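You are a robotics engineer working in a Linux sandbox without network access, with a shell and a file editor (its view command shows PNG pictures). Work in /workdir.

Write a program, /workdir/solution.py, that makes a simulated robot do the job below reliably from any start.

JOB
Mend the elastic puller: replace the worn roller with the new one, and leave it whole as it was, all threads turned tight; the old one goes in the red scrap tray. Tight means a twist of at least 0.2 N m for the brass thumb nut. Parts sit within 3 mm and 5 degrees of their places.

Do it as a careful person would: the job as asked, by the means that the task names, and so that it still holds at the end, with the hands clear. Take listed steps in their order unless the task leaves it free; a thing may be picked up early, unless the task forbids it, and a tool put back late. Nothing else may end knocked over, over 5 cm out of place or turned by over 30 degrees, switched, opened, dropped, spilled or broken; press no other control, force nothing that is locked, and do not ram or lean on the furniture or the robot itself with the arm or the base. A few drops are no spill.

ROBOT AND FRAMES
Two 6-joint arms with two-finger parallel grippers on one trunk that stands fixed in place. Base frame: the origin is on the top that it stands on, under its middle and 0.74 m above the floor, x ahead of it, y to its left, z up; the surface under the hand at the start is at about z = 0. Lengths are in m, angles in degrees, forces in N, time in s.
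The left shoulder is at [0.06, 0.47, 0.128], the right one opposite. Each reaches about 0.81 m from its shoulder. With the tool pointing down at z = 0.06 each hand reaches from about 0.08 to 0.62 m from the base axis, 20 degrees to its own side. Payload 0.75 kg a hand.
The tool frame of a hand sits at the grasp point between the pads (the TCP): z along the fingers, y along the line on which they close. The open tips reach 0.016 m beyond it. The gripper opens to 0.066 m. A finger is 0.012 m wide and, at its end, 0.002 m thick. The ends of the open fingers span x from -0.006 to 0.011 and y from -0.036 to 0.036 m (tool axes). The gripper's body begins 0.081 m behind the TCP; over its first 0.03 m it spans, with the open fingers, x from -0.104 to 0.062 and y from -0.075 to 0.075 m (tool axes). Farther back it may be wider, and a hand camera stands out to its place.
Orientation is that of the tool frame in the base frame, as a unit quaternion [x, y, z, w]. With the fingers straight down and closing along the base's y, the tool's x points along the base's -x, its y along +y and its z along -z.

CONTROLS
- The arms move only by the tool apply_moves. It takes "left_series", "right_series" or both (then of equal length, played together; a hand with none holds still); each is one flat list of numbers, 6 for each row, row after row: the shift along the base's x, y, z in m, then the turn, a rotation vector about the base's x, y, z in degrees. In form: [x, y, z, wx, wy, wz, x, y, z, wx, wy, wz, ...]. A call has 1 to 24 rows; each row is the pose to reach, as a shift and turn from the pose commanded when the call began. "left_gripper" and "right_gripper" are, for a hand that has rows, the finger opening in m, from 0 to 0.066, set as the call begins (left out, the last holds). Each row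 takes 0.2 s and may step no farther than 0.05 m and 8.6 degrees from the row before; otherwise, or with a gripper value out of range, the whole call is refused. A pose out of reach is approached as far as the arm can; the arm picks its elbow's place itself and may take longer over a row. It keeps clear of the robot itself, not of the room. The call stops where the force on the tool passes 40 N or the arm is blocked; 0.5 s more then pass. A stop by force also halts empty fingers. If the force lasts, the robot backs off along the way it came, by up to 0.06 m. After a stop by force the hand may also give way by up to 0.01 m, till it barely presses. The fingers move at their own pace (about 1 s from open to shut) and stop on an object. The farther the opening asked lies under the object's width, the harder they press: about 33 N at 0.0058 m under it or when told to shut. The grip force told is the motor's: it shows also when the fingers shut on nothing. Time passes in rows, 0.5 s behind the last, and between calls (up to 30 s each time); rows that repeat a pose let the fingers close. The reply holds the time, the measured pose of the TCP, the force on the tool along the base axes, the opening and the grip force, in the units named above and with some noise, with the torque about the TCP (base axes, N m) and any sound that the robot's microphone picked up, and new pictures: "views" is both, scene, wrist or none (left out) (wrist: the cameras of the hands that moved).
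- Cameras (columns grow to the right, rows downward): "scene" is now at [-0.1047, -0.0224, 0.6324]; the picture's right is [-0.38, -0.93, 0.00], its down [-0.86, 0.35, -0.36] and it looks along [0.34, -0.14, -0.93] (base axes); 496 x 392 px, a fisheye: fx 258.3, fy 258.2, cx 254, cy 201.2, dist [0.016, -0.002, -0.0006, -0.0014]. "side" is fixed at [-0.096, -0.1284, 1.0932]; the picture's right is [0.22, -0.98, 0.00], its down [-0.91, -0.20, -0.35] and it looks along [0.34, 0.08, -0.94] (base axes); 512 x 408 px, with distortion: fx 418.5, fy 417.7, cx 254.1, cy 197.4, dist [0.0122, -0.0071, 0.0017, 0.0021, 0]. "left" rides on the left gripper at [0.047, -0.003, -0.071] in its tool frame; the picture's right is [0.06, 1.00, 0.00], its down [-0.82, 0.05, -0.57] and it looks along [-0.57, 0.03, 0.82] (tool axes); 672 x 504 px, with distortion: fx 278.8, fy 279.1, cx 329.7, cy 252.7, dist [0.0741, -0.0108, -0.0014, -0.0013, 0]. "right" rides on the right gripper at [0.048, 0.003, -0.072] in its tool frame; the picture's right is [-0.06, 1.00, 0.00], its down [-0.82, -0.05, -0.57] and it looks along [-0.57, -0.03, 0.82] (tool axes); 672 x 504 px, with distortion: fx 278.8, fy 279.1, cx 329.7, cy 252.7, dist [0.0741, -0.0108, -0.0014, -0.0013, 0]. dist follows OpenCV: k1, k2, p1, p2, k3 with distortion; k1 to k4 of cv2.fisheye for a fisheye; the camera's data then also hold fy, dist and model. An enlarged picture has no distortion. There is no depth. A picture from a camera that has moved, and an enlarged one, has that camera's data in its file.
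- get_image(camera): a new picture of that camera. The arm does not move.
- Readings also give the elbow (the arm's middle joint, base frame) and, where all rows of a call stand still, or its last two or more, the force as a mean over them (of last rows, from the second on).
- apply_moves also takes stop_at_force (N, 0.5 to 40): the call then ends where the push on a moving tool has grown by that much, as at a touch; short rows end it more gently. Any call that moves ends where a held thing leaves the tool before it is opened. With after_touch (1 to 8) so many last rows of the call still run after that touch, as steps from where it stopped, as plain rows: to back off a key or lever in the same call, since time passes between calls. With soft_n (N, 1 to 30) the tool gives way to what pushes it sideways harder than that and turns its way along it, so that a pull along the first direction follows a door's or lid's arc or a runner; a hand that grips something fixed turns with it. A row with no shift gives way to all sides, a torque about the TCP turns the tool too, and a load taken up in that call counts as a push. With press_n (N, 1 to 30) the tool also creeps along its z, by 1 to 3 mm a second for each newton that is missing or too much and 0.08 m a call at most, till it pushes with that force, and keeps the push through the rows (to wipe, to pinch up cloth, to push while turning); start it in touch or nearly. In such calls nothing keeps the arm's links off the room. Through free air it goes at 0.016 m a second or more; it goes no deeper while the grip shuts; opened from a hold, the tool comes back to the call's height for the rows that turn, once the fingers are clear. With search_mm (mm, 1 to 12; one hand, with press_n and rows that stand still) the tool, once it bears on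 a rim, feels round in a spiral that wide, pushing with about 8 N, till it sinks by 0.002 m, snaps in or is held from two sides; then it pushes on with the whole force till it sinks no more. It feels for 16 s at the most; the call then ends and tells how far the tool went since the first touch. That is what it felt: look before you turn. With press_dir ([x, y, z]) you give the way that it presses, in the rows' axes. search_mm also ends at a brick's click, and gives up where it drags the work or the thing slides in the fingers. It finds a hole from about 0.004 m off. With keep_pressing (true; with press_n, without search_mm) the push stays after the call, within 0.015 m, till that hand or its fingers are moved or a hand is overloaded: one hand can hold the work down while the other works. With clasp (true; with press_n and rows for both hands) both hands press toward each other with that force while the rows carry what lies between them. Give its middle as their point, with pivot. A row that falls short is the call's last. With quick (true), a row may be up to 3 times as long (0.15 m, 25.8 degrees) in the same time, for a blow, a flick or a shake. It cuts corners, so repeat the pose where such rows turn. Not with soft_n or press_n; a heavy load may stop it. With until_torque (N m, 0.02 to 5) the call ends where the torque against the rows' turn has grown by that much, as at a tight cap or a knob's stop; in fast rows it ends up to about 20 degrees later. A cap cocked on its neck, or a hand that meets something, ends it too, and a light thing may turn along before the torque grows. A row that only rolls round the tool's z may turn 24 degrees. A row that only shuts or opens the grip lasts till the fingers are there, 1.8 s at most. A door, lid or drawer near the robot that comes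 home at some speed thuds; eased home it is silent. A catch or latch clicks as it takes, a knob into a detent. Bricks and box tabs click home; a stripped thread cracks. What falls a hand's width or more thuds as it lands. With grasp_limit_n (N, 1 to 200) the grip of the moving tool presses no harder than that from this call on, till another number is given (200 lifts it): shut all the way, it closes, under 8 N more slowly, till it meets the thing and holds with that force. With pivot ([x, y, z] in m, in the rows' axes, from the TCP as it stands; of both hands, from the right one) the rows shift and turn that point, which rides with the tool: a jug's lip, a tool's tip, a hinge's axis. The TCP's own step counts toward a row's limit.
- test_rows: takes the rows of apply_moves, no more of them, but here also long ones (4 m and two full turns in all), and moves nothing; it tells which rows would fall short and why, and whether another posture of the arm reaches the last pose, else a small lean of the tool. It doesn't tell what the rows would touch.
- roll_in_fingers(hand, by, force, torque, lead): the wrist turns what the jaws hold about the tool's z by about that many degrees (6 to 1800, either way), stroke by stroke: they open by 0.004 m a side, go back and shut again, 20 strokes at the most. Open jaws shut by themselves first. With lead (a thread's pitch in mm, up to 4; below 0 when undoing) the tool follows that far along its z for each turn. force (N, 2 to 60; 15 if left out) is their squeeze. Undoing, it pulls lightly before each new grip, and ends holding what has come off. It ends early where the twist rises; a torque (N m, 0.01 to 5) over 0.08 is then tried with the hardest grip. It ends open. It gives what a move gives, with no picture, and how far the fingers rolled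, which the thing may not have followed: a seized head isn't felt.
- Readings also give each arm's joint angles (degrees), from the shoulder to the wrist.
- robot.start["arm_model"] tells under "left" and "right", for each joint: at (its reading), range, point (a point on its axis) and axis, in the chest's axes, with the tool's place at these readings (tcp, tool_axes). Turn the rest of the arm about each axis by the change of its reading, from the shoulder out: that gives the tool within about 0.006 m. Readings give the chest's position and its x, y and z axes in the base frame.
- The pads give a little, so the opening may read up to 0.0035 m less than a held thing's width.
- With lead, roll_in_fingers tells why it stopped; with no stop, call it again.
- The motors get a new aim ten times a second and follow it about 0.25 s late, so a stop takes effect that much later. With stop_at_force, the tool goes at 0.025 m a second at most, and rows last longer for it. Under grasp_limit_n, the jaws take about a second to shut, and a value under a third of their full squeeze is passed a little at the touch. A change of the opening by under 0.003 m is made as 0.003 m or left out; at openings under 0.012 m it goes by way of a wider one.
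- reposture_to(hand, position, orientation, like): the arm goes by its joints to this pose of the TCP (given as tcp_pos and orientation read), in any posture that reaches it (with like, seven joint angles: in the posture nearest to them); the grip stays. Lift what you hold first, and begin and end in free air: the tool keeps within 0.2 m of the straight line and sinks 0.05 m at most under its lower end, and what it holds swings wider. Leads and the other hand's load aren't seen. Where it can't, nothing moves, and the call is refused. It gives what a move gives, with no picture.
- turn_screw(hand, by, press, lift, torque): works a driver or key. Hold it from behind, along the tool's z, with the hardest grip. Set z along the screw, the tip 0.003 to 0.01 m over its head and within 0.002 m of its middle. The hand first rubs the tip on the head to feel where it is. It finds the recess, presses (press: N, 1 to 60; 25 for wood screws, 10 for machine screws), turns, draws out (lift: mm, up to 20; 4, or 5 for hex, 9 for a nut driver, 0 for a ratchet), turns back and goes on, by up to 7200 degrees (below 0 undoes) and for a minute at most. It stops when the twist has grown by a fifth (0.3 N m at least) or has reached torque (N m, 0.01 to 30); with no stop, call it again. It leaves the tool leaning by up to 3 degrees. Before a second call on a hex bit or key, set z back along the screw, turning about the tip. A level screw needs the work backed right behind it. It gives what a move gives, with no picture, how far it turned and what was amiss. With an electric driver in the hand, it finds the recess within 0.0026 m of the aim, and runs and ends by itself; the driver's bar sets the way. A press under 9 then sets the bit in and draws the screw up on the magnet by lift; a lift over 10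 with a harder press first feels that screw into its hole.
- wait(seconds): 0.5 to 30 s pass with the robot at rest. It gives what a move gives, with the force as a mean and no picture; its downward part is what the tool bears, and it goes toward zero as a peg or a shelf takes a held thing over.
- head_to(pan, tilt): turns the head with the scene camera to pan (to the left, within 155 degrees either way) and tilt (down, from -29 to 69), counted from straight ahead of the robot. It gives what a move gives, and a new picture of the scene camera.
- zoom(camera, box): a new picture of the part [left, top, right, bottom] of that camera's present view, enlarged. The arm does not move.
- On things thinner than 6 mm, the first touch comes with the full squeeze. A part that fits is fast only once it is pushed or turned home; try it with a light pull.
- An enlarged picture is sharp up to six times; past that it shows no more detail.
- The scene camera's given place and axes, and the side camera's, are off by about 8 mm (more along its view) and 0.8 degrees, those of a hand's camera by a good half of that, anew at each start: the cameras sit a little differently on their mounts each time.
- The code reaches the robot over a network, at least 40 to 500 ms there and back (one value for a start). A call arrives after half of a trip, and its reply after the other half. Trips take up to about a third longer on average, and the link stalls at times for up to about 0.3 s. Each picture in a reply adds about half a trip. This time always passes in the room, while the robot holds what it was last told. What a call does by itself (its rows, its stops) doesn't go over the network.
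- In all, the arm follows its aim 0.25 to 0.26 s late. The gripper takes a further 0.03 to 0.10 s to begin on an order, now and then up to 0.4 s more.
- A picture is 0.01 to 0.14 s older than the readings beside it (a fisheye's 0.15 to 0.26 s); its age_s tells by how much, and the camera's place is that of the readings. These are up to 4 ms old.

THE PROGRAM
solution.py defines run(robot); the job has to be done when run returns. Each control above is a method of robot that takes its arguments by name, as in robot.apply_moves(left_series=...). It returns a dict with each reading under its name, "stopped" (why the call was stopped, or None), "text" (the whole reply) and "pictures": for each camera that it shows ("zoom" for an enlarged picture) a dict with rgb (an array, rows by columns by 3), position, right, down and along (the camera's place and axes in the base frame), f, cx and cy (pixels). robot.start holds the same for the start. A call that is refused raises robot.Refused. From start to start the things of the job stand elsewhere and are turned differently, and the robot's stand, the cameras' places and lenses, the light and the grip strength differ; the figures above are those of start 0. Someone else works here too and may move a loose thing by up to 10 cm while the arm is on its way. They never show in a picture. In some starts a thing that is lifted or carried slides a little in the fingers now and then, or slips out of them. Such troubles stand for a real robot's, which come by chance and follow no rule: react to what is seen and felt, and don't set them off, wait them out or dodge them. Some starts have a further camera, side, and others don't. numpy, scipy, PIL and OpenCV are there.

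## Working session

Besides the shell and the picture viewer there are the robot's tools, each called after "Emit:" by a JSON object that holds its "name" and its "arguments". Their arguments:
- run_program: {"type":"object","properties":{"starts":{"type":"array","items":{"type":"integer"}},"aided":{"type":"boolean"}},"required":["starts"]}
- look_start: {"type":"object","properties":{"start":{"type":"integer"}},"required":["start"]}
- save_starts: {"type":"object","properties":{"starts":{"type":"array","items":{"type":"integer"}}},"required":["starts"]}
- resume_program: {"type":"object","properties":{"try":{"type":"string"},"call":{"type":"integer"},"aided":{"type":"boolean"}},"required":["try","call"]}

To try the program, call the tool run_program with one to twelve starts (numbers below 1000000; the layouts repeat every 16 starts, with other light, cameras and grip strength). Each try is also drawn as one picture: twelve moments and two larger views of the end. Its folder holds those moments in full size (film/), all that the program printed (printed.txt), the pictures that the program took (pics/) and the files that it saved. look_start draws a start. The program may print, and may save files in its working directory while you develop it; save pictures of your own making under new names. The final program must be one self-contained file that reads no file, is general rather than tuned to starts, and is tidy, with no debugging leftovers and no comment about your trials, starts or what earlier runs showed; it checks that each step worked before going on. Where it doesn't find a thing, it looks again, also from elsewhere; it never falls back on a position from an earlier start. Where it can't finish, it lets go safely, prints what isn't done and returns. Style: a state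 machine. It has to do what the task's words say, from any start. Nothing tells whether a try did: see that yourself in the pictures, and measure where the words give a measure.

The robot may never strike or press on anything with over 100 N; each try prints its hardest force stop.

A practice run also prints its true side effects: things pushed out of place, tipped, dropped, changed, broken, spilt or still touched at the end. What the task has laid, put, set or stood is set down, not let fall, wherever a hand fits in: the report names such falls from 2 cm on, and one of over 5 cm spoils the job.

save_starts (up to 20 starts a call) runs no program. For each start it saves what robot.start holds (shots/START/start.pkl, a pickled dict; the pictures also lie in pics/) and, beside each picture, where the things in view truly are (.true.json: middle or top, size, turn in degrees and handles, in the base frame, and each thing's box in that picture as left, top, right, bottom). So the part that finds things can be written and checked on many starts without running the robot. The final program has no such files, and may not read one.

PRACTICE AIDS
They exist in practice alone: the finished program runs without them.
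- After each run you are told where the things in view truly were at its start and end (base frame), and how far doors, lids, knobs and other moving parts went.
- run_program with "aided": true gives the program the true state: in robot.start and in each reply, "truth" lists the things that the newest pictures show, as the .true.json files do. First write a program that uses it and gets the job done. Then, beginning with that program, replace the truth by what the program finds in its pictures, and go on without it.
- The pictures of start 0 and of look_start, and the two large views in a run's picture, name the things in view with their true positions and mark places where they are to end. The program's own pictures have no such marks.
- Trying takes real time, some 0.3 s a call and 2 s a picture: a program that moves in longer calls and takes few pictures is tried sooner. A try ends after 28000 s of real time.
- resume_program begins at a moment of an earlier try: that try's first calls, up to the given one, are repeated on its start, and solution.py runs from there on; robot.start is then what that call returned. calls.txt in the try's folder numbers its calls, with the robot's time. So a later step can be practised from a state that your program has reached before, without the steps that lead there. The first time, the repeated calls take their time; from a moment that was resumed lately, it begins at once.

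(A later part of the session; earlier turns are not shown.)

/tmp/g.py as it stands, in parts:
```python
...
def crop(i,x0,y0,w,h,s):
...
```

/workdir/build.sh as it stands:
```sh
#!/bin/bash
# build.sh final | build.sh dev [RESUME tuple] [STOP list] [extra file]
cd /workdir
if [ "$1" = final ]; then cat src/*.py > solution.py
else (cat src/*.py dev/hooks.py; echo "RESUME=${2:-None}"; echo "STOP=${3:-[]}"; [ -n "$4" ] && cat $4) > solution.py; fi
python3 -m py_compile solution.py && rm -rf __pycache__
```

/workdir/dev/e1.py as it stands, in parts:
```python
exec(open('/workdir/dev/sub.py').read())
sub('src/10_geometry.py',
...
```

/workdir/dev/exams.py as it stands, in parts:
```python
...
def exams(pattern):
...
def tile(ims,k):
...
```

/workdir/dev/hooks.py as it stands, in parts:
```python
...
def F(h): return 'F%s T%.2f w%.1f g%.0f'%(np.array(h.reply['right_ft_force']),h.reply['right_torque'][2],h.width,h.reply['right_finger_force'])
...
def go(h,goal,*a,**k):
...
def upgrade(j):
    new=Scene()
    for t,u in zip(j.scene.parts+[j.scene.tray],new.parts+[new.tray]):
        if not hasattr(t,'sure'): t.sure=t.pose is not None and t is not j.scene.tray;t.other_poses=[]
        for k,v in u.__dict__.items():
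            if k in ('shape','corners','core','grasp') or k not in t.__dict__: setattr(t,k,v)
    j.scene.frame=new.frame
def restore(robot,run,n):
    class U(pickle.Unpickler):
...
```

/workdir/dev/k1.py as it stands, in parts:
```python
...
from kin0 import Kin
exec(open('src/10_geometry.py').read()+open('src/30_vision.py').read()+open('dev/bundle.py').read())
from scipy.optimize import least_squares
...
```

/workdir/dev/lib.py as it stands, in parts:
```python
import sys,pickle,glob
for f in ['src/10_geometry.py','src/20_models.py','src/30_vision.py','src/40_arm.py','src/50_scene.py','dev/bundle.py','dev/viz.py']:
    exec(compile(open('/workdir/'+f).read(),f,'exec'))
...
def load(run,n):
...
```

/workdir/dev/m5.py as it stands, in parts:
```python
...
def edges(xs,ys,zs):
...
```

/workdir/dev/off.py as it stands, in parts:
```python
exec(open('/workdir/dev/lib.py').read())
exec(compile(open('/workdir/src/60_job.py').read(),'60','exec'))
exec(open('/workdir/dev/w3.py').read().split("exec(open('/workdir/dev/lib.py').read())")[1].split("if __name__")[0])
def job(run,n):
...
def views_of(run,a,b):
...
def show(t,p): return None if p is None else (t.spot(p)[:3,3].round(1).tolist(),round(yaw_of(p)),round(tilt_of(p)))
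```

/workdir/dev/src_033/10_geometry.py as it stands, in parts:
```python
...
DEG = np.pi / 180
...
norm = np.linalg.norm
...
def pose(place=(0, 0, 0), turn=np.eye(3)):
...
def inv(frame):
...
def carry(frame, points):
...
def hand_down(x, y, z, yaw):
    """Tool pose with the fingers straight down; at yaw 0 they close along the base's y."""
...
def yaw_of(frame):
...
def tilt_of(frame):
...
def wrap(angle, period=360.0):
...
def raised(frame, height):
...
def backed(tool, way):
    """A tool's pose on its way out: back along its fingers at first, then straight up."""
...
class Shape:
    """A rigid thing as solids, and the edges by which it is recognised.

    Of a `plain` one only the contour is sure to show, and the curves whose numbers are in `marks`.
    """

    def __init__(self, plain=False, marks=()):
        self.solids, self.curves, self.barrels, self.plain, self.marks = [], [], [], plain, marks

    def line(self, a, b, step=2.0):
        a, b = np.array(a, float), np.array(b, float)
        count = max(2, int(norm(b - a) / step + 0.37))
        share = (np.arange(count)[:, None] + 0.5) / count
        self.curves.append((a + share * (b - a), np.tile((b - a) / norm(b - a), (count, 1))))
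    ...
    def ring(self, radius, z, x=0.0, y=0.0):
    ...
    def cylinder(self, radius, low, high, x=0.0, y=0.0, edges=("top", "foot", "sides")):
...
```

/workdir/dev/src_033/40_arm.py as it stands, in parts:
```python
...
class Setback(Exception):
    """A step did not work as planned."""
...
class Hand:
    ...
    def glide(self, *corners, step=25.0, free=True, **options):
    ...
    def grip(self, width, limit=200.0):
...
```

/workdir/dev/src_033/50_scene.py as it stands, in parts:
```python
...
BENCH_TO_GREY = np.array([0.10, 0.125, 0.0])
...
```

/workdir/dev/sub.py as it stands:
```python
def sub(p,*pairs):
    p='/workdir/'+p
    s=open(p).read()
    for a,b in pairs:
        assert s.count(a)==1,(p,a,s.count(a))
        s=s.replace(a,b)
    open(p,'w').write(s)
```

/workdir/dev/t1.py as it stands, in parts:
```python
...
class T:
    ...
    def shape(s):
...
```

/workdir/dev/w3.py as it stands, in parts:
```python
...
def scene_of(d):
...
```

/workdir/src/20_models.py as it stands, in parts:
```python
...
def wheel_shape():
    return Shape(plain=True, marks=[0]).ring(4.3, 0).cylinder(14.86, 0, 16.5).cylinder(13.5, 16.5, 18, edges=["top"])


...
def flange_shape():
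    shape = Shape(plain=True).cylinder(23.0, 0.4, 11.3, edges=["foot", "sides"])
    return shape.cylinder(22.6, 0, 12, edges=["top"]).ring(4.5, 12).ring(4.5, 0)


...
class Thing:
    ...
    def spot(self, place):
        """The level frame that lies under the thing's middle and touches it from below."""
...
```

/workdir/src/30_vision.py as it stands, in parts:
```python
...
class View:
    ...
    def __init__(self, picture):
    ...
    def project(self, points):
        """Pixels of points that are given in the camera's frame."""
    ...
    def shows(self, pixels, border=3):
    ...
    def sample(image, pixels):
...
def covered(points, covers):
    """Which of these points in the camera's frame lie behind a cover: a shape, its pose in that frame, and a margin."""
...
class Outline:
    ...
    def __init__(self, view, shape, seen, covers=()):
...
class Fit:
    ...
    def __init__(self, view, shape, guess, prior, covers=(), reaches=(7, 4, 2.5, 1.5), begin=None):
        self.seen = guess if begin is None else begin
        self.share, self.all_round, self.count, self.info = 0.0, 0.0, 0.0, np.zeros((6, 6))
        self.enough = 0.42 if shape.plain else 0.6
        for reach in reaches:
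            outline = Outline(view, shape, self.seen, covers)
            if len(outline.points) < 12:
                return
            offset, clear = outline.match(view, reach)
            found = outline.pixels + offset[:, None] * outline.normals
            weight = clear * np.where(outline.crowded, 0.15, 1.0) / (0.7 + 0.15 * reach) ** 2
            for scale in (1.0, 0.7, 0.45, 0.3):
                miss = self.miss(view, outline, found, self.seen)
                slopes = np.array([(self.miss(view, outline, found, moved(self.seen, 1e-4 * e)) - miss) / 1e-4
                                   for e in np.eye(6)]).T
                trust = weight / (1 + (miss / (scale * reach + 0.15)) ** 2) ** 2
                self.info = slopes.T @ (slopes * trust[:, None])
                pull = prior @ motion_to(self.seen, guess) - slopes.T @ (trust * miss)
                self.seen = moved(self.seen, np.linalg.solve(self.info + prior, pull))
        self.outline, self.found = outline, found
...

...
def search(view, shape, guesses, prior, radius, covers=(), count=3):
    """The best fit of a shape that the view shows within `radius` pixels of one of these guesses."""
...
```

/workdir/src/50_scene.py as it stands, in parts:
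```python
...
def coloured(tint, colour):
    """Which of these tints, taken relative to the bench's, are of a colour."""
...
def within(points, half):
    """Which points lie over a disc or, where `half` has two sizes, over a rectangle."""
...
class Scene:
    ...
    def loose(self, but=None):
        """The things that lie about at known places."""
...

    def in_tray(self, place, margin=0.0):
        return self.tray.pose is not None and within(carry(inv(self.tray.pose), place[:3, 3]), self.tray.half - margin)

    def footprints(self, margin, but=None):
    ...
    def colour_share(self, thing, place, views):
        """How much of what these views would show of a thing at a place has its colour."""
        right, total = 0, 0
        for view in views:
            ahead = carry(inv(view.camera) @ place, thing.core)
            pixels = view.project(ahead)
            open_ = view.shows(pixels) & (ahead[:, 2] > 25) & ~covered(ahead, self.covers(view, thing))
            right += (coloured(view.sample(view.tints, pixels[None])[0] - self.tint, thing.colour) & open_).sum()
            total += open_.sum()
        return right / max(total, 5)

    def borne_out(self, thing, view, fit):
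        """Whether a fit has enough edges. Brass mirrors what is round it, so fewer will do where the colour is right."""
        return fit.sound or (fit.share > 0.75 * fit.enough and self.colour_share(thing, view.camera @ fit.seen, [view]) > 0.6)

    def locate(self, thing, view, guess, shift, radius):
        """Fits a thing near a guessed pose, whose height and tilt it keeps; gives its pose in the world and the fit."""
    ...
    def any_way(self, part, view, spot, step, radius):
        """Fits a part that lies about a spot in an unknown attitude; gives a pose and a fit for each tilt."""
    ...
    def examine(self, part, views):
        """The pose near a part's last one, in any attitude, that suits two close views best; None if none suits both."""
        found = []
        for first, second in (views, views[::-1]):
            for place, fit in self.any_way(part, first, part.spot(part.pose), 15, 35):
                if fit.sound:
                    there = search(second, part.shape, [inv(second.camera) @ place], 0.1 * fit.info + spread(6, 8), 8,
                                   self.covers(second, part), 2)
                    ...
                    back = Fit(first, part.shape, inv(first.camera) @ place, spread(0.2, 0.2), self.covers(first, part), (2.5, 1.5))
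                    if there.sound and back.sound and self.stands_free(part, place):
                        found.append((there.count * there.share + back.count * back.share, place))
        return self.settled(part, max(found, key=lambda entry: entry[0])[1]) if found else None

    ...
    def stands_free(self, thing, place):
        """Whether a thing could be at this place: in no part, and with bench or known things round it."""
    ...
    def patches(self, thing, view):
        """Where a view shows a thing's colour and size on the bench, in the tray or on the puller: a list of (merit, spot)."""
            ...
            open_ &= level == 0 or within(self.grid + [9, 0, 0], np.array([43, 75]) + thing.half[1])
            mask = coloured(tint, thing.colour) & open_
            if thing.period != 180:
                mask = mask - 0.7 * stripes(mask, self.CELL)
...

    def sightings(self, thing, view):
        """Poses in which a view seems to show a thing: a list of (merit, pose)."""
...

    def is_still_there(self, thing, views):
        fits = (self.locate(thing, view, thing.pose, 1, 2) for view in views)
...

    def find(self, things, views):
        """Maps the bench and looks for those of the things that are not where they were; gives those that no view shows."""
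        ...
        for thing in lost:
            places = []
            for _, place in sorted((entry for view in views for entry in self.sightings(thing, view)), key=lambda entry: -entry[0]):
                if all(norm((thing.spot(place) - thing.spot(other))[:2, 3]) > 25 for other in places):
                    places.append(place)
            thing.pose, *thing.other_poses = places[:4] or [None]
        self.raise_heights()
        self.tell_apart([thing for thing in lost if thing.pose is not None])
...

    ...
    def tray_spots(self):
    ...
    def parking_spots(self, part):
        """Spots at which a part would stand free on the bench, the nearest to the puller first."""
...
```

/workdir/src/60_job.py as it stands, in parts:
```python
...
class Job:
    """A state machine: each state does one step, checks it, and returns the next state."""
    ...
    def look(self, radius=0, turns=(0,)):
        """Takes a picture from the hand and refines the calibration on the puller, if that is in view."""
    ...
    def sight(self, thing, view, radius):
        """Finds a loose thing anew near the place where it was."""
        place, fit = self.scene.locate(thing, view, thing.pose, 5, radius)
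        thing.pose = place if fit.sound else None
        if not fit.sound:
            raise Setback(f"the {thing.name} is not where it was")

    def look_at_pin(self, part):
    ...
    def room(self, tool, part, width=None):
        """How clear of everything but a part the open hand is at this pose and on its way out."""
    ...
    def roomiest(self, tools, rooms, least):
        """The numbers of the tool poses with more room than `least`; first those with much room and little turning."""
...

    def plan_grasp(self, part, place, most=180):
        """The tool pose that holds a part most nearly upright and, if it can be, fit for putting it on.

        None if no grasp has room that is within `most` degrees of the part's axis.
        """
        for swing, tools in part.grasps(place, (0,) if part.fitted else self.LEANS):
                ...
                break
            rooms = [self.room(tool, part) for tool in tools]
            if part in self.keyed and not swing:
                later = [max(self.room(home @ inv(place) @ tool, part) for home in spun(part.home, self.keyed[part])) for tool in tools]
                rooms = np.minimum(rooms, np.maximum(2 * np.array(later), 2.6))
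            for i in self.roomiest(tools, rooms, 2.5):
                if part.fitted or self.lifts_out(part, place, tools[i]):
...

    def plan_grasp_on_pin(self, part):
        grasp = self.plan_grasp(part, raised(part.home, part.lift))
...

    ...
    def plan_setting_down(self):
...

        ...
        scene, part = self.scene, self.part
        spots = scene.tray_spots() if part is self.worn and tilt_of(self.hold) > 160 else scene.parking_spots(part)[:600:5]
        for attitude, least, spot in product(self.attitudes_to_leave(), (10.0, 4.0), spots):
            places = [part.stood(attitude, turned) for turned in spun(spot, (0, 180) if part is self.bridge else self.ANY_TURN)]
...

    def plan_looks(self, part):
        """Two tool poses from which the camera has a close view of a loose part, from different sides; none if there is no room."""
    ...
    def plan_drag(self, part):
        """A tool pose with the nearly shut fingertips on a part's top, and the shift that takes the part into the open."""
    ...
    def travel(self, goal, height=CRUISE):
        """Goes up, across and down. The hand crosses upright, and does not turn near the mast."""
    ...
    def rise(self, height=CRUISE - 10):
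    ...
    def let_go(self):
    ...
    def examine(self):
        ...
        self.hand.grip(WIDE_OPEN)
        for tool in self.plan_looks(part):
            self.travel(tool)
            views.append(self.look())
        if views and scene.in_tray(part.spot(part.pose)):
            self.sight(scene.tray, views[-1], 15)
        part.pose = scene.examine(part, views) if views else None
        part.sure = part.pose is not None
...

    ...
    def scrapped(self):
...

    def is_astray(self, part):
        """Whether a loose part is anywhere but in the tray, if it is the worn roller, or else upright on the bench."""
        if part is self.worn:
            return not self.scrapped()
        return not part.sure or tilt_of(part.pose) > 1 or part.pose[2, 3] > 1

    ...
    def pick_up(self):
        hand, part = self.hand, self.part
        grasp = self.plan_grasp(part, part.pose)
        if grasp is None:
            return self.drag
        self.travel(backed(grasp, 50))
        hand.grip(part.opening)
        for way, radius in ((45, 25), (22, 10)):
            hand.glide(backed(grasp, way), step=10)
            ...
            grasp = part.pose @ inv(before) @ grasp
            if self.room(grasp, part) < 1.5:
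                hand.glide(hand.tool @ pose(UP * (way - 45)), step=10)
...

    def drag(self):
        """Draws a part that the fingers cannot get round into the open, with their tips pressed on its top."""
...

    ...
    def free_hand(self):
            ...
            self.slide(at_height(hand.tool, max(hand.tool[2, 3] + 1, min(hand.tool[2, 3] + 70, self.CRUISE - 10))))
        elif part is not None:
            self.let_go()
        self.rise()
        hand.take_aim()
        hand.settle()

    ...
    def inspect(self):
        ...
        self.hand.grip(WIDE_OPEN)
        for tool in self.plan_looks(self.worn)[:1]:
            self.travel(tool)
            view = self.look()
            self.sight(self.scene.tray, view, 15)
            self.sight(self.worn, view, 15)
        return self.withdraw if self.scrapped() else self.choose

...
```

```bash
cd /workdir && cat > dev/surveys.py <<'E'
exec(open('/workdir/dev/exams.py').read())
import re
def surveys(pattern):
    out=[]
    for f in sorted(glob.glob(f'/workdir/runs/{pattern}/log.txt')):
        run=f.split('/')[-2];L=open(f).read().split('\n');k=0
        for i,l in enumerate(L):
            if l.startswith('==') and ' survey ' in l:
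                e=next(a for a in range(i+1,len(L)) if L[a].startswith('=='));looks=[int(x.split()[1]) for x in L[i:e] if x.startswith('  look')]
                truth={}
                for x in L[e:]:
                    if x.startswith('==') and re.search(' (drag|pick_up|set_down|take_off) ',x): break
                    m=re.search(r'examined (.*) \(array\(\[(.*)\]\), (.*)\)',x)
                    if m: truth.setdefault(m[1],([float(v) for v in m[2].split(',')],m[3]))
                if truth and looks: out.append(dict(run=run,n=int(l.split()[1]),looks=looks,truth=truth))
    return out
E
cat > /tmp/a.py <<'E'
exec(open('/workdir/dev/surveys.py').read())
cnt={}
for e in surveys('03[2]*'):
    if all(t[1].startswith("'tilt 0") and t[0][2]==0 for t in e['truth'].values()) and e['n']<40: continue
    cnt[e['run']]=cnt.get(e['run'],0)+1
    if cnt[e['run']]>3: continue
    j=job(e['run'],e['n']);upgrade(j);s=j.scene
    vs=[views_of(e['run'],k,k)[0] for k in e['looks']][:7]
    s.find([s.tray],vs)
    for name,(at,att) in e['truth'].items():
        p=next(p for p in s.parts if p.name==name);p.pose=None
        c=sorted((x for v in vs for x in s.sightings(p,v)),key=lambda x:-x[0]);pl=[]
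        for m,q in c:
            if all(norm((p.spot(q)-p.spot(o))[:2,3])>25 for _,o in pl): pl.append((m,q))
        print(e['run'][-3:],e['n'],name,att,at[2],' '.join(('*' if norm(p.spot(q)[:3,3]-at)<25 else '')+'%.1f/%.2f'%(m,s.colour_share(p,q,vs)) for m,q in pl[:7]),flush=True)
E
timeout 570 python3 /tmp/a.py
```

```text
200 281 hand wheel 'tilt 0 yaw -0' 0.0 *6.4/0.93 3.6/0.22 3.2/0.59 3.1/0.30 3.1/0.58 3.1/0.21 3.0/0.26
200 281 left thumb nut 'tilt 90 yaw -93' 0.0 *5.6/0.96 4.0/0.37 3.7/0.19 2.5/0.70 2.3/0.03 2.2/0.11 2.1/0.17
200 535 flange 'tilt 0 yaw 3' 0.0 *6.1/1.00 2.9/0.63 2.9/0.73 2.8/0.73 2.7/0.55 2.5/0.17 2.5/0.43
200 788 left thumb nut 'tilt 92 yaw 159' 0.0 *5.4/0.96 4.2/0.35 3.8/0.18 2.6/0.11 2.5/0.13 2.3/0.03 2.2/0.66
202 443 hand wheel 'tilt 0 yaw 41' 0.0 *5.4/0.93 4.7/0.20 2.9/0.21 2.6/0.13 2.5/0.45 2.3/0.54 2.2/0.09
202 443 bridge 'tilt 0 yaw -41' 0.0 *7.8/1.00 2.4/0.39 1.6/0.00
202 443 worn roller 'tilt 0 yaw 24' 4.0 *4.6/0.80 3.0/0.15 2.0/0.20 1.7/0.16 1.4/0.43 1.3/0.60 0.9/0.25
202 495 hand wheel 'tilt 0 yaw 41' 0.0 *5.0/0.95 4.8/0.26 3.2/0.29 3.0/0.72 2.6/0.27 2.5/0.65 2.5/0.30
202 495 bridge 'tilt 0 yaw -41' 0.0 *7.7/1.00 2.5/0.41 1.4/0.31
202 495 worn roller 'tilt 0 yaw 24' 4.0 *4.8/0.78 2.6/0.18 2.4/0.19 1.3/0.46 1.3/0.84 0.9/0.24
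203 281 left thumb nut 'tilt 87 yaw 130' 4.0 3.5/0.00 3.4/0.11 *3.3/0.38 2.5/0.93 2.4/0.13 2.3/0.00 2.3/1.00
203 365 left thumb nut 'tilt 60 yaw 31' 4.0 3.1/0.11 2.8/0.62 2.6/0.29 2.4/0.16 2.3/0.13 2.2/1.00 2.2/0.00
203 418 left thumb nut 'tilt 60 yaw 31' 4.0 3.4/0.07 2.8/0.17 2.6/0.11 2.3/0.00 2.2/1.00 2.2/0.91 2.1/0.62
204 339 hand wheel 'tilt 0 yaw 48' 0.0 *5.7/0.64 2.4/0.84 2.0/0.20 1.9/0.02 1.9/0.16 1.5/0.19
204 339 left thumb nut 'tilt 59 yaw -83' 0.0 *4.4/0.84 2.5/0.02 2.5/0.03 1.8/0.15 1.8/0.00 1.6/0.51
204 423 right thumb nut 'tilt 0 yaw -179' 0.0 *5.4/0.81 3.0/0.00 2.0/0.22 2.0/0.15 1.7/0.14
204 423 flange 'tilt 0 yaw 41' 4.0 *5.3/0.94 3.0/0.63 2.8/0.37 2.7/0.83 2.6/0.99 2.3/0.79 2.3/0.52
205 169 right thumb nut 'tilt 90 yaw -6' 0.0 *5.6/0.91 4.3/0.15 2.9/0.79 2.9/0.00 2.7/0.00 2.5/0.50 2.3/0.07
205 354 left thumb nut 'tilt 0 yaw 159' 0.0 *5.0/0.99 4.0/0.18 3.0/0.01 2.9/0.78 2.9/0.00 2.4/0.40 2.4/0.07
208 66 new roller 'tilt 0 yaw 31' 0.0 *5.9/0.53 3.4/0.25 3.3/0.82 3.2/0.67 2.5/0.05 2.3/0.47 2.1/0.28
208 336 left thumb nut 'tilt 90 yaw 40' 0.0 *5.0/0.99 3.0/0.88 2.7/0.77 2.5/0.07 2.5/0.29 2.2/0.08 1.9/0.29
208 641 right thumb nut 'tilt 57 yaw -66' 0.0 *5.5/0.97 2.8/0.03 2.6/0.12 2.3/0.19 2.2/0.13 2.1/0.10 1.9/0.09
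209 308 right thumb nut 'tilt 90 yaw -58' 0.0 *5.7/1.00 2.5/0.03 2.0/0.27 2.0/0.67 1.9/0.84 1.9/0.10 1.6/0.05
```

```bash
cd /workdir && cat > /tmp/a.py <<'E'
exec(open('/workdir/dev/surveys.py').read())
ims=[]
for run,n,at in (('032_start203',365,(-181,-51.5,16)),('032_start209',725,(-135,43,16))):
    j=job(run,n);s=j.scene
    for v in views_of(run,n,n+18):
        c=carry(inv(v.camera),[at]);px=v.project(c)[0]
        if not v.shows(px,25) or covered(c,v.covers)[0]: continue
        t=v.tints-s.tint;red,blue,light=np.moveaxis(t-BENCH_TO_GREY,-1,0);hue=np.arctan2(blue,red)/DEG
        x,y=px.astype(int);w=np.s_[y-24:y+24,x-24:x+24]
        m=np.dstack([0*hue,coloured(t,'yellow')*255,coloured(t,'red')*160])[w].astype(np.uint8);m[coloured(t,'orange')[w]]=(255,100,0)
        ims+=[cv2.resize(a,(192,192),interpolation=cv2.INTER_NEAREST) for a in (v.rgb[w][:,:,::-1],m)]
        print(v.n,np.percentile(hue[y-6:y+6,x-6:x+6],[10,50,90]),np.median(np.hypot(red,blue)[y-6:y+6,x-6:x+6]))
tile(ims,6)
E
python3 /tmp/a.py
```

```text
378 [-59.06 -55.67 -35.45] 1.1757487722425446
380 [-54.83 -52.01 -43.22] 1.225546230555155
729 [-74.29 -69.62 -52.37] 1.051846325965404
731 [-73.64 -71.75 -68.24] 1.1292024694260063
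738 [-69.84 -37.04  12.49] 0.4148810172874966
740 [-71.55 -55.49 -21.64] 0.6960543522362713
742 [-73.66 -69.14 -57.49] 1.1308194759403543
```

View /tmp/m.png

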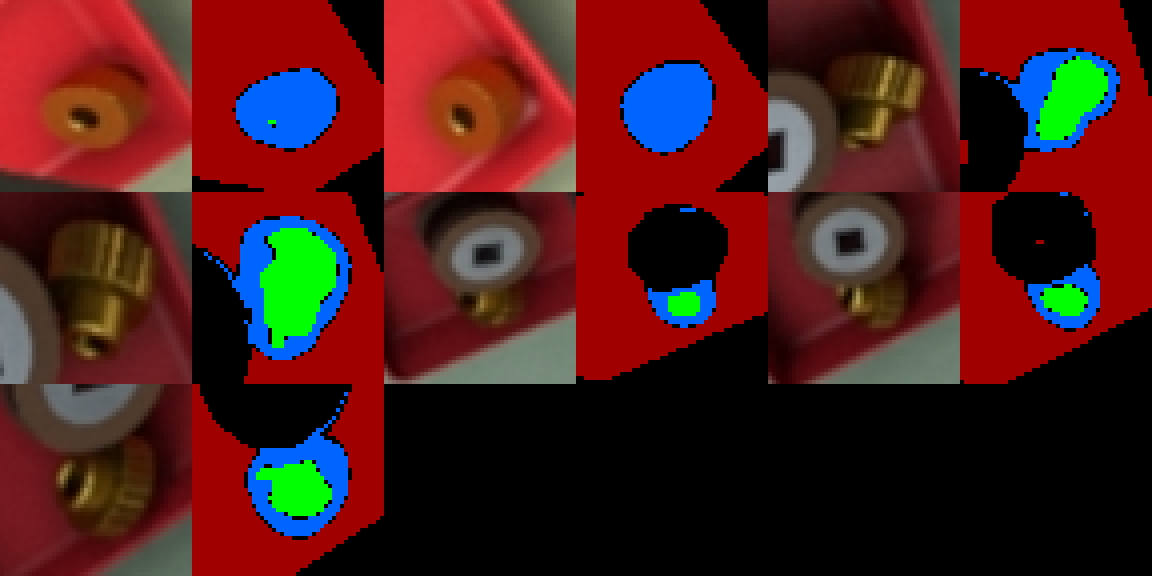

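```bash
cd /workdir && for r in 025 032; do for f in runs/$r*/log.txt; do awk '/^==/{s=$3} /locate scrap/&&s!="examine"{print s,$4}' $f; done; done | sort | awk '{a[$1]=a[$1]" "$2} END{for(k in a) print k, a[k]}' | cut -c1-330
cat > /tmp/e.py <<'E'
exec(open('/workdir/dev/sub.py').read())
sub('src/50_scene.py',
('''    def in_tray(self, place, margin=0.0):
        return self.tray.pose is not None and within(carry(inv(self.tray.pose), place[:3, 3]), self.tray.half - margin)
''','''    def over_tray(self, points, margin=0.0):
        return self.tray.pose is not None and within(carry(inv(self.tray.pose), points), self.tray.half - margin)

    def in_tray(self, place, margin=0.0):
        return self.over_tray(place[:3, 3], margin)

    def suits(self, thing, tint, points):
        """Which of these tints, seen at these points, suit a thing. In the tray, brass mirrors the red and looks orange."""
        return coloured(tint, thing.colour) | (coloured(tint, "orange") & (thing.colour == "yellow" and self.over_tray(points)))
'''),
('''        right, total = 0, 0
        for view in views:
            ahead = carry(inv(view.camera) @ place, thing.core)
''','''        points, right, total = carry(place, thing.core), 0, 0
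        for view in views:
            ahead = carry(inv(view.camera), points)
'''),
('''            right += (coloured(view.sample(view.tints, pixels[None])[0] - self.tint, thing.colour) & open_).sum()
''','''            right += (self.suits(thing, view.sample(view.tints, pixels[None])[0] - self.tint, points) & open_).sum()
'''),
('''            mask = coloured(tint, thing.colour) & open_
''','''            mask = self.suits(thing, tint, self.grid) & open_
'''),
('''        """Whether a fit has enough edges. Brass mirrors what is round it, so fewer will do where the colour is right."""
        return fit.sound or (fit.share > 0.75 * fit.enough and self.colour_share(thing, view.camera @ fit.seen, [view]) > 0.6)
''','''        """Whether a fit has enough edges. Brass mirrors what is round it, so fewer will do where its colour is right."""
        if fit.sound or thing.colour != "yellow" or fit.share < 0.45:
            return fit.sound
        return self.colour_share(thing, view.camera @ fit.seen, [view]) > 0.8
'''),
('''        found = []
        for first, second in (views, views[::-1]):
            for place, fit in self.any_way(part, first, part.spot(part.pose), 15, 35):
                if fit.sound:
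''','''        found, last = [], part.spot(part.pose)
        for first, second in (views, views[::-1]):
            near = [spot for _, spot in self.patches(part, first) if 5 < norm((spot - last)[:3, 3]) < 35]
            for place, fit in (option for spot in [last] + near[:1] for option in self.any_way(part, first, spot, 15, 35)):
                if self.borne_out(part, first, fit):
'''),
('''                    if there.sound and back.sound and self.stands_free(part, place):
''','''                    if self.borne_out(part, second, there) and self.borne_out(part, first, back) and self.stands_free(part, place):
'''),
('''            places = []
            for _, place in sorted((entry for view in views for entry in self.sightings(thing, view)), key=lambda entry: -entry[0]):
                if all(norm((thing.spot(place) - thing.spot(other))[:2, 3]) > 25 for other in places):
                    places.append(place)
            thing.pose, *thing.other_poses = places[:4] or [None]
''','''            thing.pose, *thing.other_poses = self.candidates(thing, views)[:4] or [None]
'''),
('''    def is_still_there(''','''    def candidates(self, thing, views):
        """Distinct poses in which a thing may lie, the likeliest first. All views that show a pose have a say on it."""
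        places = []
        for merit, place in sorted((entry for view in views for entry in self.sightings(thing, view)), key=lambda entry: -entry[0]):
            if all(norm((thing.spot(place) - thing.spot(other))[:2, 3]) > 25 for _, other in places):
                places.append((merit * self.colour_share(thing, place, views) ** 0.5, place))
        return [place for merit, place in sorted(places, key=lambda entry: -entry[0]) if merit > 1]

    def is_still_there('''))
sub('src/60_job.py',
('''        thing.pose = place if fit.sound else None
        if not fit.sound:
            raise Setback(f"the {thing.name} is not where it was")
''','''        thing.pose = place if self.scene.borne_out(thing, view, fit) else None
        if thing.pose is None:
            raise Setback(f"the {thing.name} is not where it was")

    def look_at_tray(self):
        self.travel(hand_down(*self.scene.tray.pose[:2, 3], self.CRUISE, 30))
        view = self.look()
        self.sight(self.scene.tray, view, 45)
        return view
'''),
('''    def plan_grasp(self, part, place, most=180):
        """The tool pose that holds a part most nearly upright and, if it can be, fit for putting it on.

        None if no grasp has room that is within `most` degrees of the part's axis.
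        """''','''    def plan_grasp(self, part, place, most=180, width=None, least=2.5):
        """The tool pose that holds a part most nearly upright and, if it can be, fit for putting it on.

        None if no grasp within `most` degrees of the part's axis has more room than `least` at this opening.
        """'''),
('''            rooms = [self.room(tool, part) for tool in tools]
            if part in self.keyed''','''            rooms = [self.room(tool, part, width) for tool in tools]
            if part in self.keyed'''),
('for i in self.roomiest(tools, rooms, 2.5):','for i in self.roomiest(tools, rooms, least):'),
('''    def plan_grasp_on_pin(''','''    def plan_pick_up(self, part):
        """A grasp for a loose part, the opening for it and the room that it needs: in a tight place, less. None if there is none."""
        for width, least in ((part.opening, 2.5), (part.width + 5, 0.8)):
            grasp = self.plan_grasp(part, part.pose, 180, width, least)
            if grasp is not None:
                return grasp, width, least
        return None

    def plan_grasp_on_pin('''),
('''        spots = scene.tray_spots() if part is self.worn and tilt_of(self.hold) > 160 else scene.parking_spots(part)[:600:5]
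''','''        to_scrap = part is self.worn and tilt_of(self.hold) > 160 and not self.tray_is_taken()
        spots = scene.tray_spots() if to_scrap else scene.parking_spots(part)[:600:5]
'''),
('''        for tool in self.plan_looks(part):
            self.travel(tool)
            views.append(self.look())
        if views and scene.in_tray(part.spot(part.pose)):
            self.sight(scene.tray, views[-1], 15)
''','''        if scene.in_tray(part.spot(part.pose), -25):
            self.look_at_tray()
        for tool in self.plan_looks(part):
            self.travel(tool)
            views.append(self.look())
'''),
('''    def is_astray(self, part):
        """Whether a loose part is anywhere but in the tray, if it is the worn roller, or else upright on the bench."""
        if part is self.worn:
            return not self.scrapped()
''','''    def tray_is_taken(self):
        """Whether a good part lies in the tray."""
        return any(part is not self.worn and self.scene.in_tray(part.spot(part.pose)) for part in self.scene.loose(self.scene.tray))

    def is_astray(self, part):
        """Whether a loose part is anywhere but in the tray, if it is the worn roller, or else upright on the bench."""
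        if part is self.worn:
            return not part.sure or not (self.scrapped() or self.tray_is_taken())
'''),
('''        grasp = self.plan_grasp(part, part.pose)
        if grasp is None:
            return self.drag
        self.travel(backed(grasp, 50))
        hand.grip(part.opening)
''','''        plan = self.plan_pick_up(part)
        if plan is None:
            return self.make_room
        grasp, width, least = plan
        self.travel(backed(grasp, 50))
        hand.grip(width)
'''),
('if self.room(grasp, part) < 1.5:','if self.room(grasp, part, width) < least - 1:'),
('''    def drag(self):''','''    def make_room(self):
        """Turns to another loose part, if that one is in the fingers' way and can be gripped."""
        part = self.part
        for other in self.scene.parts:
            if other is part or other.fitted or not other.sure or norm((other.pose - part.pose)[:3, 3]) > 150:
                continue
            place, other.pose = other.pose, None
            in_the_way = self.plan_pick_up(part) is not None
            other.pose = place
            if in_the_way and self.plan_pick_up(other) is not None:
                part.sure, self.part = False, other
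                return self.pick_up
        return self.drag

    def drag(self):'''),
('''        elif part is not None:
            self.let_go()
        self.rise()
''','''        elif part is not None:
            part.left_at = part.left_at if self.hold is None else hand.tool @ self.hold
            self.let_go()
        self.rise()
'''),
('''        for tool in self.plan_looks(self.worn)[:1]:
            self.travel(tool)
            view = self.look()
            self.sight(self.scene.tray, view, 15)
            self.sight(self.worn, view, 15)
''','''        self.sight(self.worn, self.look_at_tray(), 15)
'''))
E
python3 /tmp/e.py; cat > /tmp/a.py <<'E'
exec(open('/workdir/dev/surveys.py').read())
cnt={}
for e in surveys('032_start20[39]'):
    cnt[e['run']]=cnt.get(e['run'],0)+1
    if cnt[e['run']]>4: continue
    j=job(e['run'],e['n']);upgrade(j);s=j.scene
    vs=[views_of(e['run'],k,k)[0] for k in e['looks']][:7]
    s.find([s.tray],vs)
    for name,(at,att) in e['truth'].items():
        p=next(p for p in s.parts if p.name==name);p.pose=None
        print(e['run'][-3:],e['n'],name,att,at,[show(p,q)[0] for q in s.candidates(p,vs)[:3]],flush=True)
E
timeout 570 python3 /tmp/a.py
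```

```text
inspect  0.44 0.47 0.56 0.58 0.66 0.68 0.73 0.80 0.82 0.82 0.84 0.87 0.89 0.93 0.98 0.99 1.00 1.00 1.00 1.00 1.00
set_down  0.53 0.58 0.58 0.60 0.64 0.65 0.67 0.67 0.68 0.70 0.71 0.72 0.73 0.78 0.79 0.80 0.84 0.89 0.90 0.92 0.93 0.94 0.94 0.96 0.96 0.96 0.97 0.97 0.97 0.97 0.97 0.98 0.98 0.98 0.99 1.00 1.00 1.00 1.00 1.00 1.00 1.00 1.00 1.00 1.00 1.00
203 18 new roller 'tilt 0 yaw 156' [-61.78, 142.71, 0.0] [[-62.0, 141.1, 1.3], [63.1, 191.3, -9.8], [59.3, 265.9, 1.0]]
203 281 left thumb nut 'tilt 87 yaw 130' [-201.28, -77.33, 4.0] [[-203.1, -77.2, 3.2], [-32.0, 136.2, -11.0], [-341.4, 135.4, -4.2]]
203 365 left thumb nut 'tilt 60 yaw 31' [-180.96, -51.51, 4.0] [[-182.3, -51.1, 4.2], [-94.5, 125.2, 4.4], [-342.6, 135.6, -4.1]]
203 418 left thumb nut 'tilt 60 yaw 31' [-180.96, -51.51, 4.0] [[-182.1, -51.3, 4.4], [-342.1, 135.5, -4.8], [-34.4, 136.3, -11.1]]
209 18 new roller 'tilt 0 yaw 68' [50.05, 125.86, 0.0] [[49.7, 125.9, 0.4], [69.6, 188.2, 6.6], [55.7, 254.9, -4.2]]
209 308 right thumb nut 'tilt 90 yaw -58' [-14.22, -153.34, 0.0] [[-13.7, -153.3, -0.4], [109.0, 135.7, -7.8], [76.3, 130.1, 1.3]]
209 449 new roller 'tilt 0 yaw 158' [40.4, 139.52, 0.0] [[40.1, 139.5, -0.0], [70.0, 189.1, 6.3], [44.5, 192.6, 5.1]]
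209 725 left thumb nut 'tilt 109 yaw 166' [-133.99, 42.06, 4.0] [[-135.9, 43.5, 1.9]]
```

```bash
cd /workdir && cat > /tmp/a.py <<'E'
exec(open('/workdir/dev/exams.py').read())
ims=[]
for f in sorted(glob.glob('runs/032*/log.txt')+glob.glob('runs/025*/log.txt')):
    run=f.split('/')[1];st=''
    for l in open(f):
        if l.startswith('=='): st=l.split()[2]
        if l.startswith('  look'): n=int(l.split()[1])
        if 'locate scrap' in l and st!='examine' and float(l.split()[3])<0.66:
            s,v,p=scene_of(load(run,n));q,fit=s.locate(s.tray,v,s.tray.pose,5,15)
            print(run,n,st,'%.2f'%fit.share,(q-s.tray.pose)[:2,3]);ims.append(cv2.resize(crop(v,fit),(380,380))[:,:,::-1].copy())
tile(ims[:9],3)
E
python3 /tmp/a.py
```

```text
025_start103 769 inspect 0.91 [-0.48 -0.06]
025_start103 798 inspect 0.44 [2.95 1.6 ]
025_start103 827 inspect 0.44 [3.11 1.52]
025_start106 368 set_down 0.58 [-3.14 -2.07]
025_start109 318 set_down 0.51 [ 3.78 -1.75]
025_start109 778 inspect 0.45 [0.79 0.4 ]
025_start96 343 set_down 0.26 [1.03 0.04]
025_start96 368 set_down 0.23 [0.33 0.94]
025_start96 393 set_down 0.25 [ 1.27 -0.66]
032_start207 351 set_down 0.65 [-0.04 -0.2 ]
```

View /tmp/m.png

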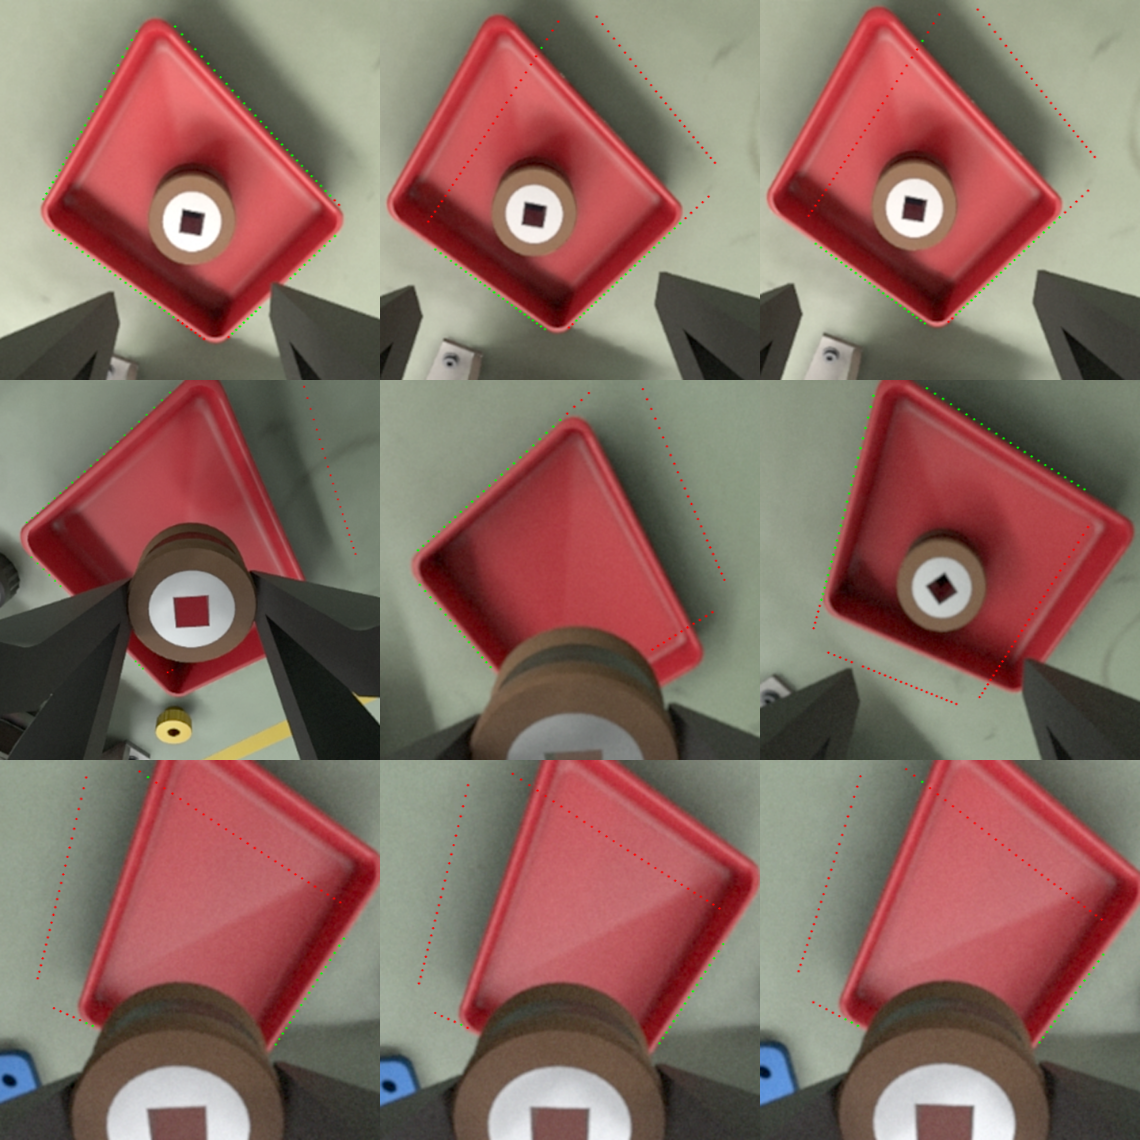

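```bash
cd /workdir && cat > /tmp/e.py <<'E'
exec(open('/workdir/dev/sub.py').read())
sub('src/10_geometry.py',
('''    Of a `plain` one only the contour is sure to show, and the curves whose numbers are in `marks`.
''','''    Of a `plain` one only the contour is sure to show, and the curves whose numbers are in `marks`.
    A fit is sound if it finds more than the share `enough` of those edges.
'''),
('''    def __init__(self, plain=False, marks=()):
        self.solids, self.curves, self.barrels, self.plain, self.marks = [], [], [], plain, marks
''','''    def __init__(self, plain=False, marks=(), enough=0.6):
        self.solids, self.curves, self.barrels = [], [], []
        self.plain, self.marks, self.enough = plain, marks, enough
'''))
sub('src/20_models.py',
('''    return Shape(plain=True, marks=[0]).ring(4.3, 0).cylinder(14.86, 0, 16.5).cylinder(13.5, 16.5, 18, edges=["top"])
''','''    shape = Shape(plain=True, marks=[0], enough=0.42).ring(4.3, 0)
    return shape.cylinder(14.86, 0, 16.5).cylinder(13.5, 16.5, 18, edges=["top"])
'''),
('shape = Shape(plain=True).cylinder(23.0','shape = Shape(plain=True, enough=0.42).cylinder(23.0'))
sub('src/30_vision.py',('''        self.enough = 0.42 if shape.plain else 0.6
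''','''        self.enough = shape.enough
'''))
sub('dev/hooks.py',('j.scene.frame=new.frame','''j.scene.frame=new.frame
    for k,v in dict(drags=0).items(): j.__dict__.setdefault(k,v)'''))
E
python3 /tmp/e.py; cat > /tmp/a.py <<'E'
exec(open('/workdir/dev/exams.py').read())
seen=set()
for e in exams(sys.argv[1]):
    j=job(e['run'],e['n']);upgrade(j);p=j.part;s=j.scene
    if not e['ok'] and norm(p.pose[:2,3])<75 and p.pose[2,3]>40 and e['n']%3: continue
    key=(e['run'][-3:],p.name,e['ok'],tuple((p.pose[:3,3]//25)))
    if key in seen or (e['run'][-3:]=='203' and e['n']>560): continue
    seen.add(key)
    vs=[views_of(e['run'],k,k)[0] for k in e['looks'][-2:]]
    t=time.time();r=s.examine(p,vs)
    print(e['run'][-3:],e['n'],e['line'].split('examined')[1][:90],'->',show(p,r),'%.0fs'%(time.time()-t),flush=True)
E
(timeout 570 python3 /tmp/a.py '032_start209' > /tmp/o1 &  timeout 570 python3 /tmp/a.py '032_start20[23]' > /tmp/o2; wait); cat /tmp/o1 /tmp/o2 | sed 's/array//; s/  */ /g'
```

```text
209 35 new roller (([ 50.05, 125.86, 0. ]), 'tilt 0 yaw 68') -> ([50.1, 125.9, 0.0], 68, 0) 6s
209 325 right thumb nut (([ -14.22, -153.34, 0. ]), 'tilt 90 yaw -58') -> ([-14.2, -153.3, 0.0], -58, 90) 4s
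209 363 bridge (([ 20.91, -174.21, 0. ]), 'tilt 0 yaw -57') -> ([20.9, -174.2, 0.0], -57, 0) 6s
209 466 new roller (([ 40.4 , 139.52, 0. ]), 'tilt 0 yaw 158') -> ([40.4, 139.5, 0.0], 158, 0) 4s
209 742 left thumb nut False -> ([-134.3, 42.8, 4.0], 164, 106) 5s
209 750 left thumb nut False -> None 4s
209 757 left thumb nut False -> None 6s
209 897 left thumb nut False -> None 4s
209 1031 left thumb nut False -> None 6s
209 1101 left thumb nut False -> None 7s
209 1107 left thumb nut False -> None 4s
209 1295 left thumb nut False -> ([-134.0, 42.1, 4.0], 167, 109) 6s
209 1437 left thumb nut (([-133.99, 42.06, 4. ]), 'tilt 109 yaw 166') -> ([-134.0, 42.1, 4.0], 166, 109) 7s
209 1453 left thumb nut (([-120.58, 46.13, 4. ]), 'tilt 60 yaw 150') -> ([-120.6, 46.1, 4.0], 150, 60) 6s
209 1469 left thumb nut False -> ([-111.0, 50.4, 4.0], 86, 60) 7s
209 1518 left thumb nut (([-111.09, 50.52, 4. ]), 'tilt 60 yaw 92') -> ([-111.1, 50.5, 4.0], 92, 60) 7s
209 1536 left thumb nut (([-99.05, 44.9 , 4. ]), 'tilt 61 yaw 35') -> ([-99.1, 44.9, 4.0], 35, 61) 6s
209 1848 left thumb nut False -> None 6s
209 1856 left thumb nut False -> None 6s
202 35 new roller (([ 6.54, 128.07, 0. ]), 'tilt 0 yaw 152') -> ([6.5, 128.0, 0.0], 157, 0) 6s
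202 460 hand wheel False -> ([-65.3, -62.6, 0.0], 52, 0) 7s
202 468 hand wheel False -> None 8s
202 474 hand wheel False -> None 6s
202 480 hand wheel False -> None 4s
202 512 hand wheel (([-65.54, -63.05, 0. ]), 'tilt 0 yaw 41') -> ([-65.3, -62.8, 0.0], 0, 0) 10s
202 520 bridge (([-140.97, -132.97, 0. ]), 'tilt 0 yaw -41') -> ([-141.0, -132.9, 0.0], -41, 0) 6s
202 528 worn roller (([-187.71, -12.34, 4. ]), 'tilt 0 yaw 24') -> ([-187.4, -12.5, 4.0], -66, 0) 3s
203 35 new roller (([-61.78, 142.71, 0. ]), 'tilt 0 yaw 156') -> ([-61.8, 142.7, 0.0], 156, 0) 6s
203 306 left thumb nut False -> None 8s
203 312 left thumb nut (([-201.28, -77.33, 4. ]), 'tilt 87 yaw 130') -> ([-201.2, -77.5, 4.0], 131, 88) 6s
203 327 left thumb nut (([-190.49, -51.81, 4. ]), 'tilt 86 yaw 130') -> ([-190.5, -51.8, 4.0], 130, 86) 10s
203 388 left thumb nut False -> None 6s
203 395 left thumb nut False -> None 4s
203 402 left thumb nut False -> None 8s
203 435 left thumb nut False -> None 6s
203 449 left thumb nut False -> None 6s
203 456 left thumb nut False -> None 7s
203 504 left thumb nut (([-180.96, -51.51, 4. ]), 'tilt 60 yaw 31') -> ([-181.0, -51.3, 4.0], 31, 60) 8s
203 519 left thumb nut (([-178.04, -47.01, 4. ]), 'tilt 59 yaw 30') -> ([-178.0, -47.4, 4.0], 29, 60) 8s
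203 548 left thumb nut (([-158.28, -52.41, 4. ]), 'tilt 180 yaw 28') -> ([-158.3, -52.5, 4.0], -3, 180) 6s
```

```bash
cd /workdir && cat > /tmp/x.py <<'E'
def trial(j):
    hand,scene,part=j.hand,j.scene,j.nuts[1];j.part=part
    for depth in (0.5,1.0,1.5,2.0,1.0,3.0):
        t0=scene.tray.pose;r0=inv(t0)@part.spot(part.pose)
        print('* plan',j.plan_pick_up(part) is not None)
        tool,shift=j.plan_drag(part);shift=shift*16/28
        j.rise();hand.grip(6);j.travel(backed(tool,45))
        hand.go(raised(tool,3),0.7,0.5,step=6)
        hand.glide(raised(tool,-depth),step=3,free=False);print('* down',(hand.tool-tool)[:3,3],F(hand))
        hand.glide(pose(shift)@raised(tool,-depth),step=3,free=False);print('* over',(hand.tool-tool)[:3,3],F(hand))
        hand.glide(backed(hand.tool,45),step=8,free=False)
        part.pose,part.sure=pose(0.5*shift)@part.pose,False
        j.examine()
        t1=scene.tray.pose;r1=inv(t1)@part.spot(part.pose)
        print('* depth',depth,'tray moved',(t1-t0)[:2,3],'%.1f'%wrap(yaw_of(t1)-yaw_of(t0)),'rel',r0[:2,3],r1[:2,3],'tilt %.0f'%tilt_of(part.pose))
def patch(j):
    Job.trial=trial;j.state=j.trial
E
./build.sh dev "('032_start203',320)" "[]" /tmp/x.py
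```

```text
(no output)
```

Emit:
{"name": "resume_program", "arguments": {"try": "032_start203", "call": 320}}

```text
start 203: the program ran to its end; ended at 1131 s after 114 calls; force stops 0; side effects: none; picture: runs/034_start203/film.png
truly, at the start (base frame, m): new roller middle [0.183, -0.017, 0.013], turned -24.0 degrees; side flange middle [0.245, -0.16, 0.098], turned -90.0 degrees; bearing bridge middle [0.245, -0.16, 0.111], turned -90.0 degrees; brass thumb nut middle [0.245, -0.106, 0.125], turned -90.0 degrees; brass thumb nut middle [0.245, -0.214, 0.125], turned -90.0 degrees; hand wheel middle [0.245, -0.16, 0.128], turned -90.0 degrees; worn roller middle [0.245, -0.16, 0.079], turned -90.0 degrees; red scrap tray top [0.079, -0.199, 0.004], turned -93.0 degrees; elastic puller leaflet middle [0.434, -0.33, 0.133], turned -92.0 degrees; cartridge heater middle [0.258, 0.375, 0.03], turned -90.0 degrees; cartridge heater middle [0.222, 0.375, 0.03], turned -90.0 degrees; cartridge heater middle [0.186, 0.375, 0.03], turned -90.0 degrees; cup die leaflet middle [0.504, 0.235, 0.133], turned -90.0 degrees; scrap tray middle [0.079, -0.199, 0.015], turned -93.0 degrees
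truly, at the end (base frame, m): new roller middle [0.183, -0.017, 0.013], turned -24.0 degrees; side flange middle [0.245, -0.16, 0.098], turned -90.0 degrees; bearing bridge middle [0.245, -0.16, 0.111], turned -90.0 degrees; brass thumb nut middle [0.074, -0.176, 0.016], turned 40.0 degrees; brass thumb nut middle [0.15, -0.093, 0.009], turned 127.0 degrees; hand wheel middle [0.221, -0.297, 0.009], turned 105.0 degrees; worn roller middle [0.245, -0.16, 0.079], turned -90.0 degrees; red scrap tray top [0.093, -0.152, 0.004], turned -104.0 degrees; scrap tray middle [0.093, -0.152, 0.015], turned -104.0 degrees; steel thumb nut middle [0.18, 0.05, 0.012], turned -90.0 degrees; steel thumb nut middle [0.235, 0.05, 0.012], turned -90.0 degrees; cartridge heater middle [0.258, 0.375, 0.03], turned -90.0 degrees; cartridge heater middle [0.222, 0.375, 0.03], turned -90.0 degrees; ceramic spacer middle [0.18, 0.11, 0.014], turned -90.0 degrees; cartridge heater middle [0.186, 0.375, 0.03], turned -90.0 degrees; ceramic spacer middle [0.235, 0.11, 0.014], turned -90.0 degrees
```

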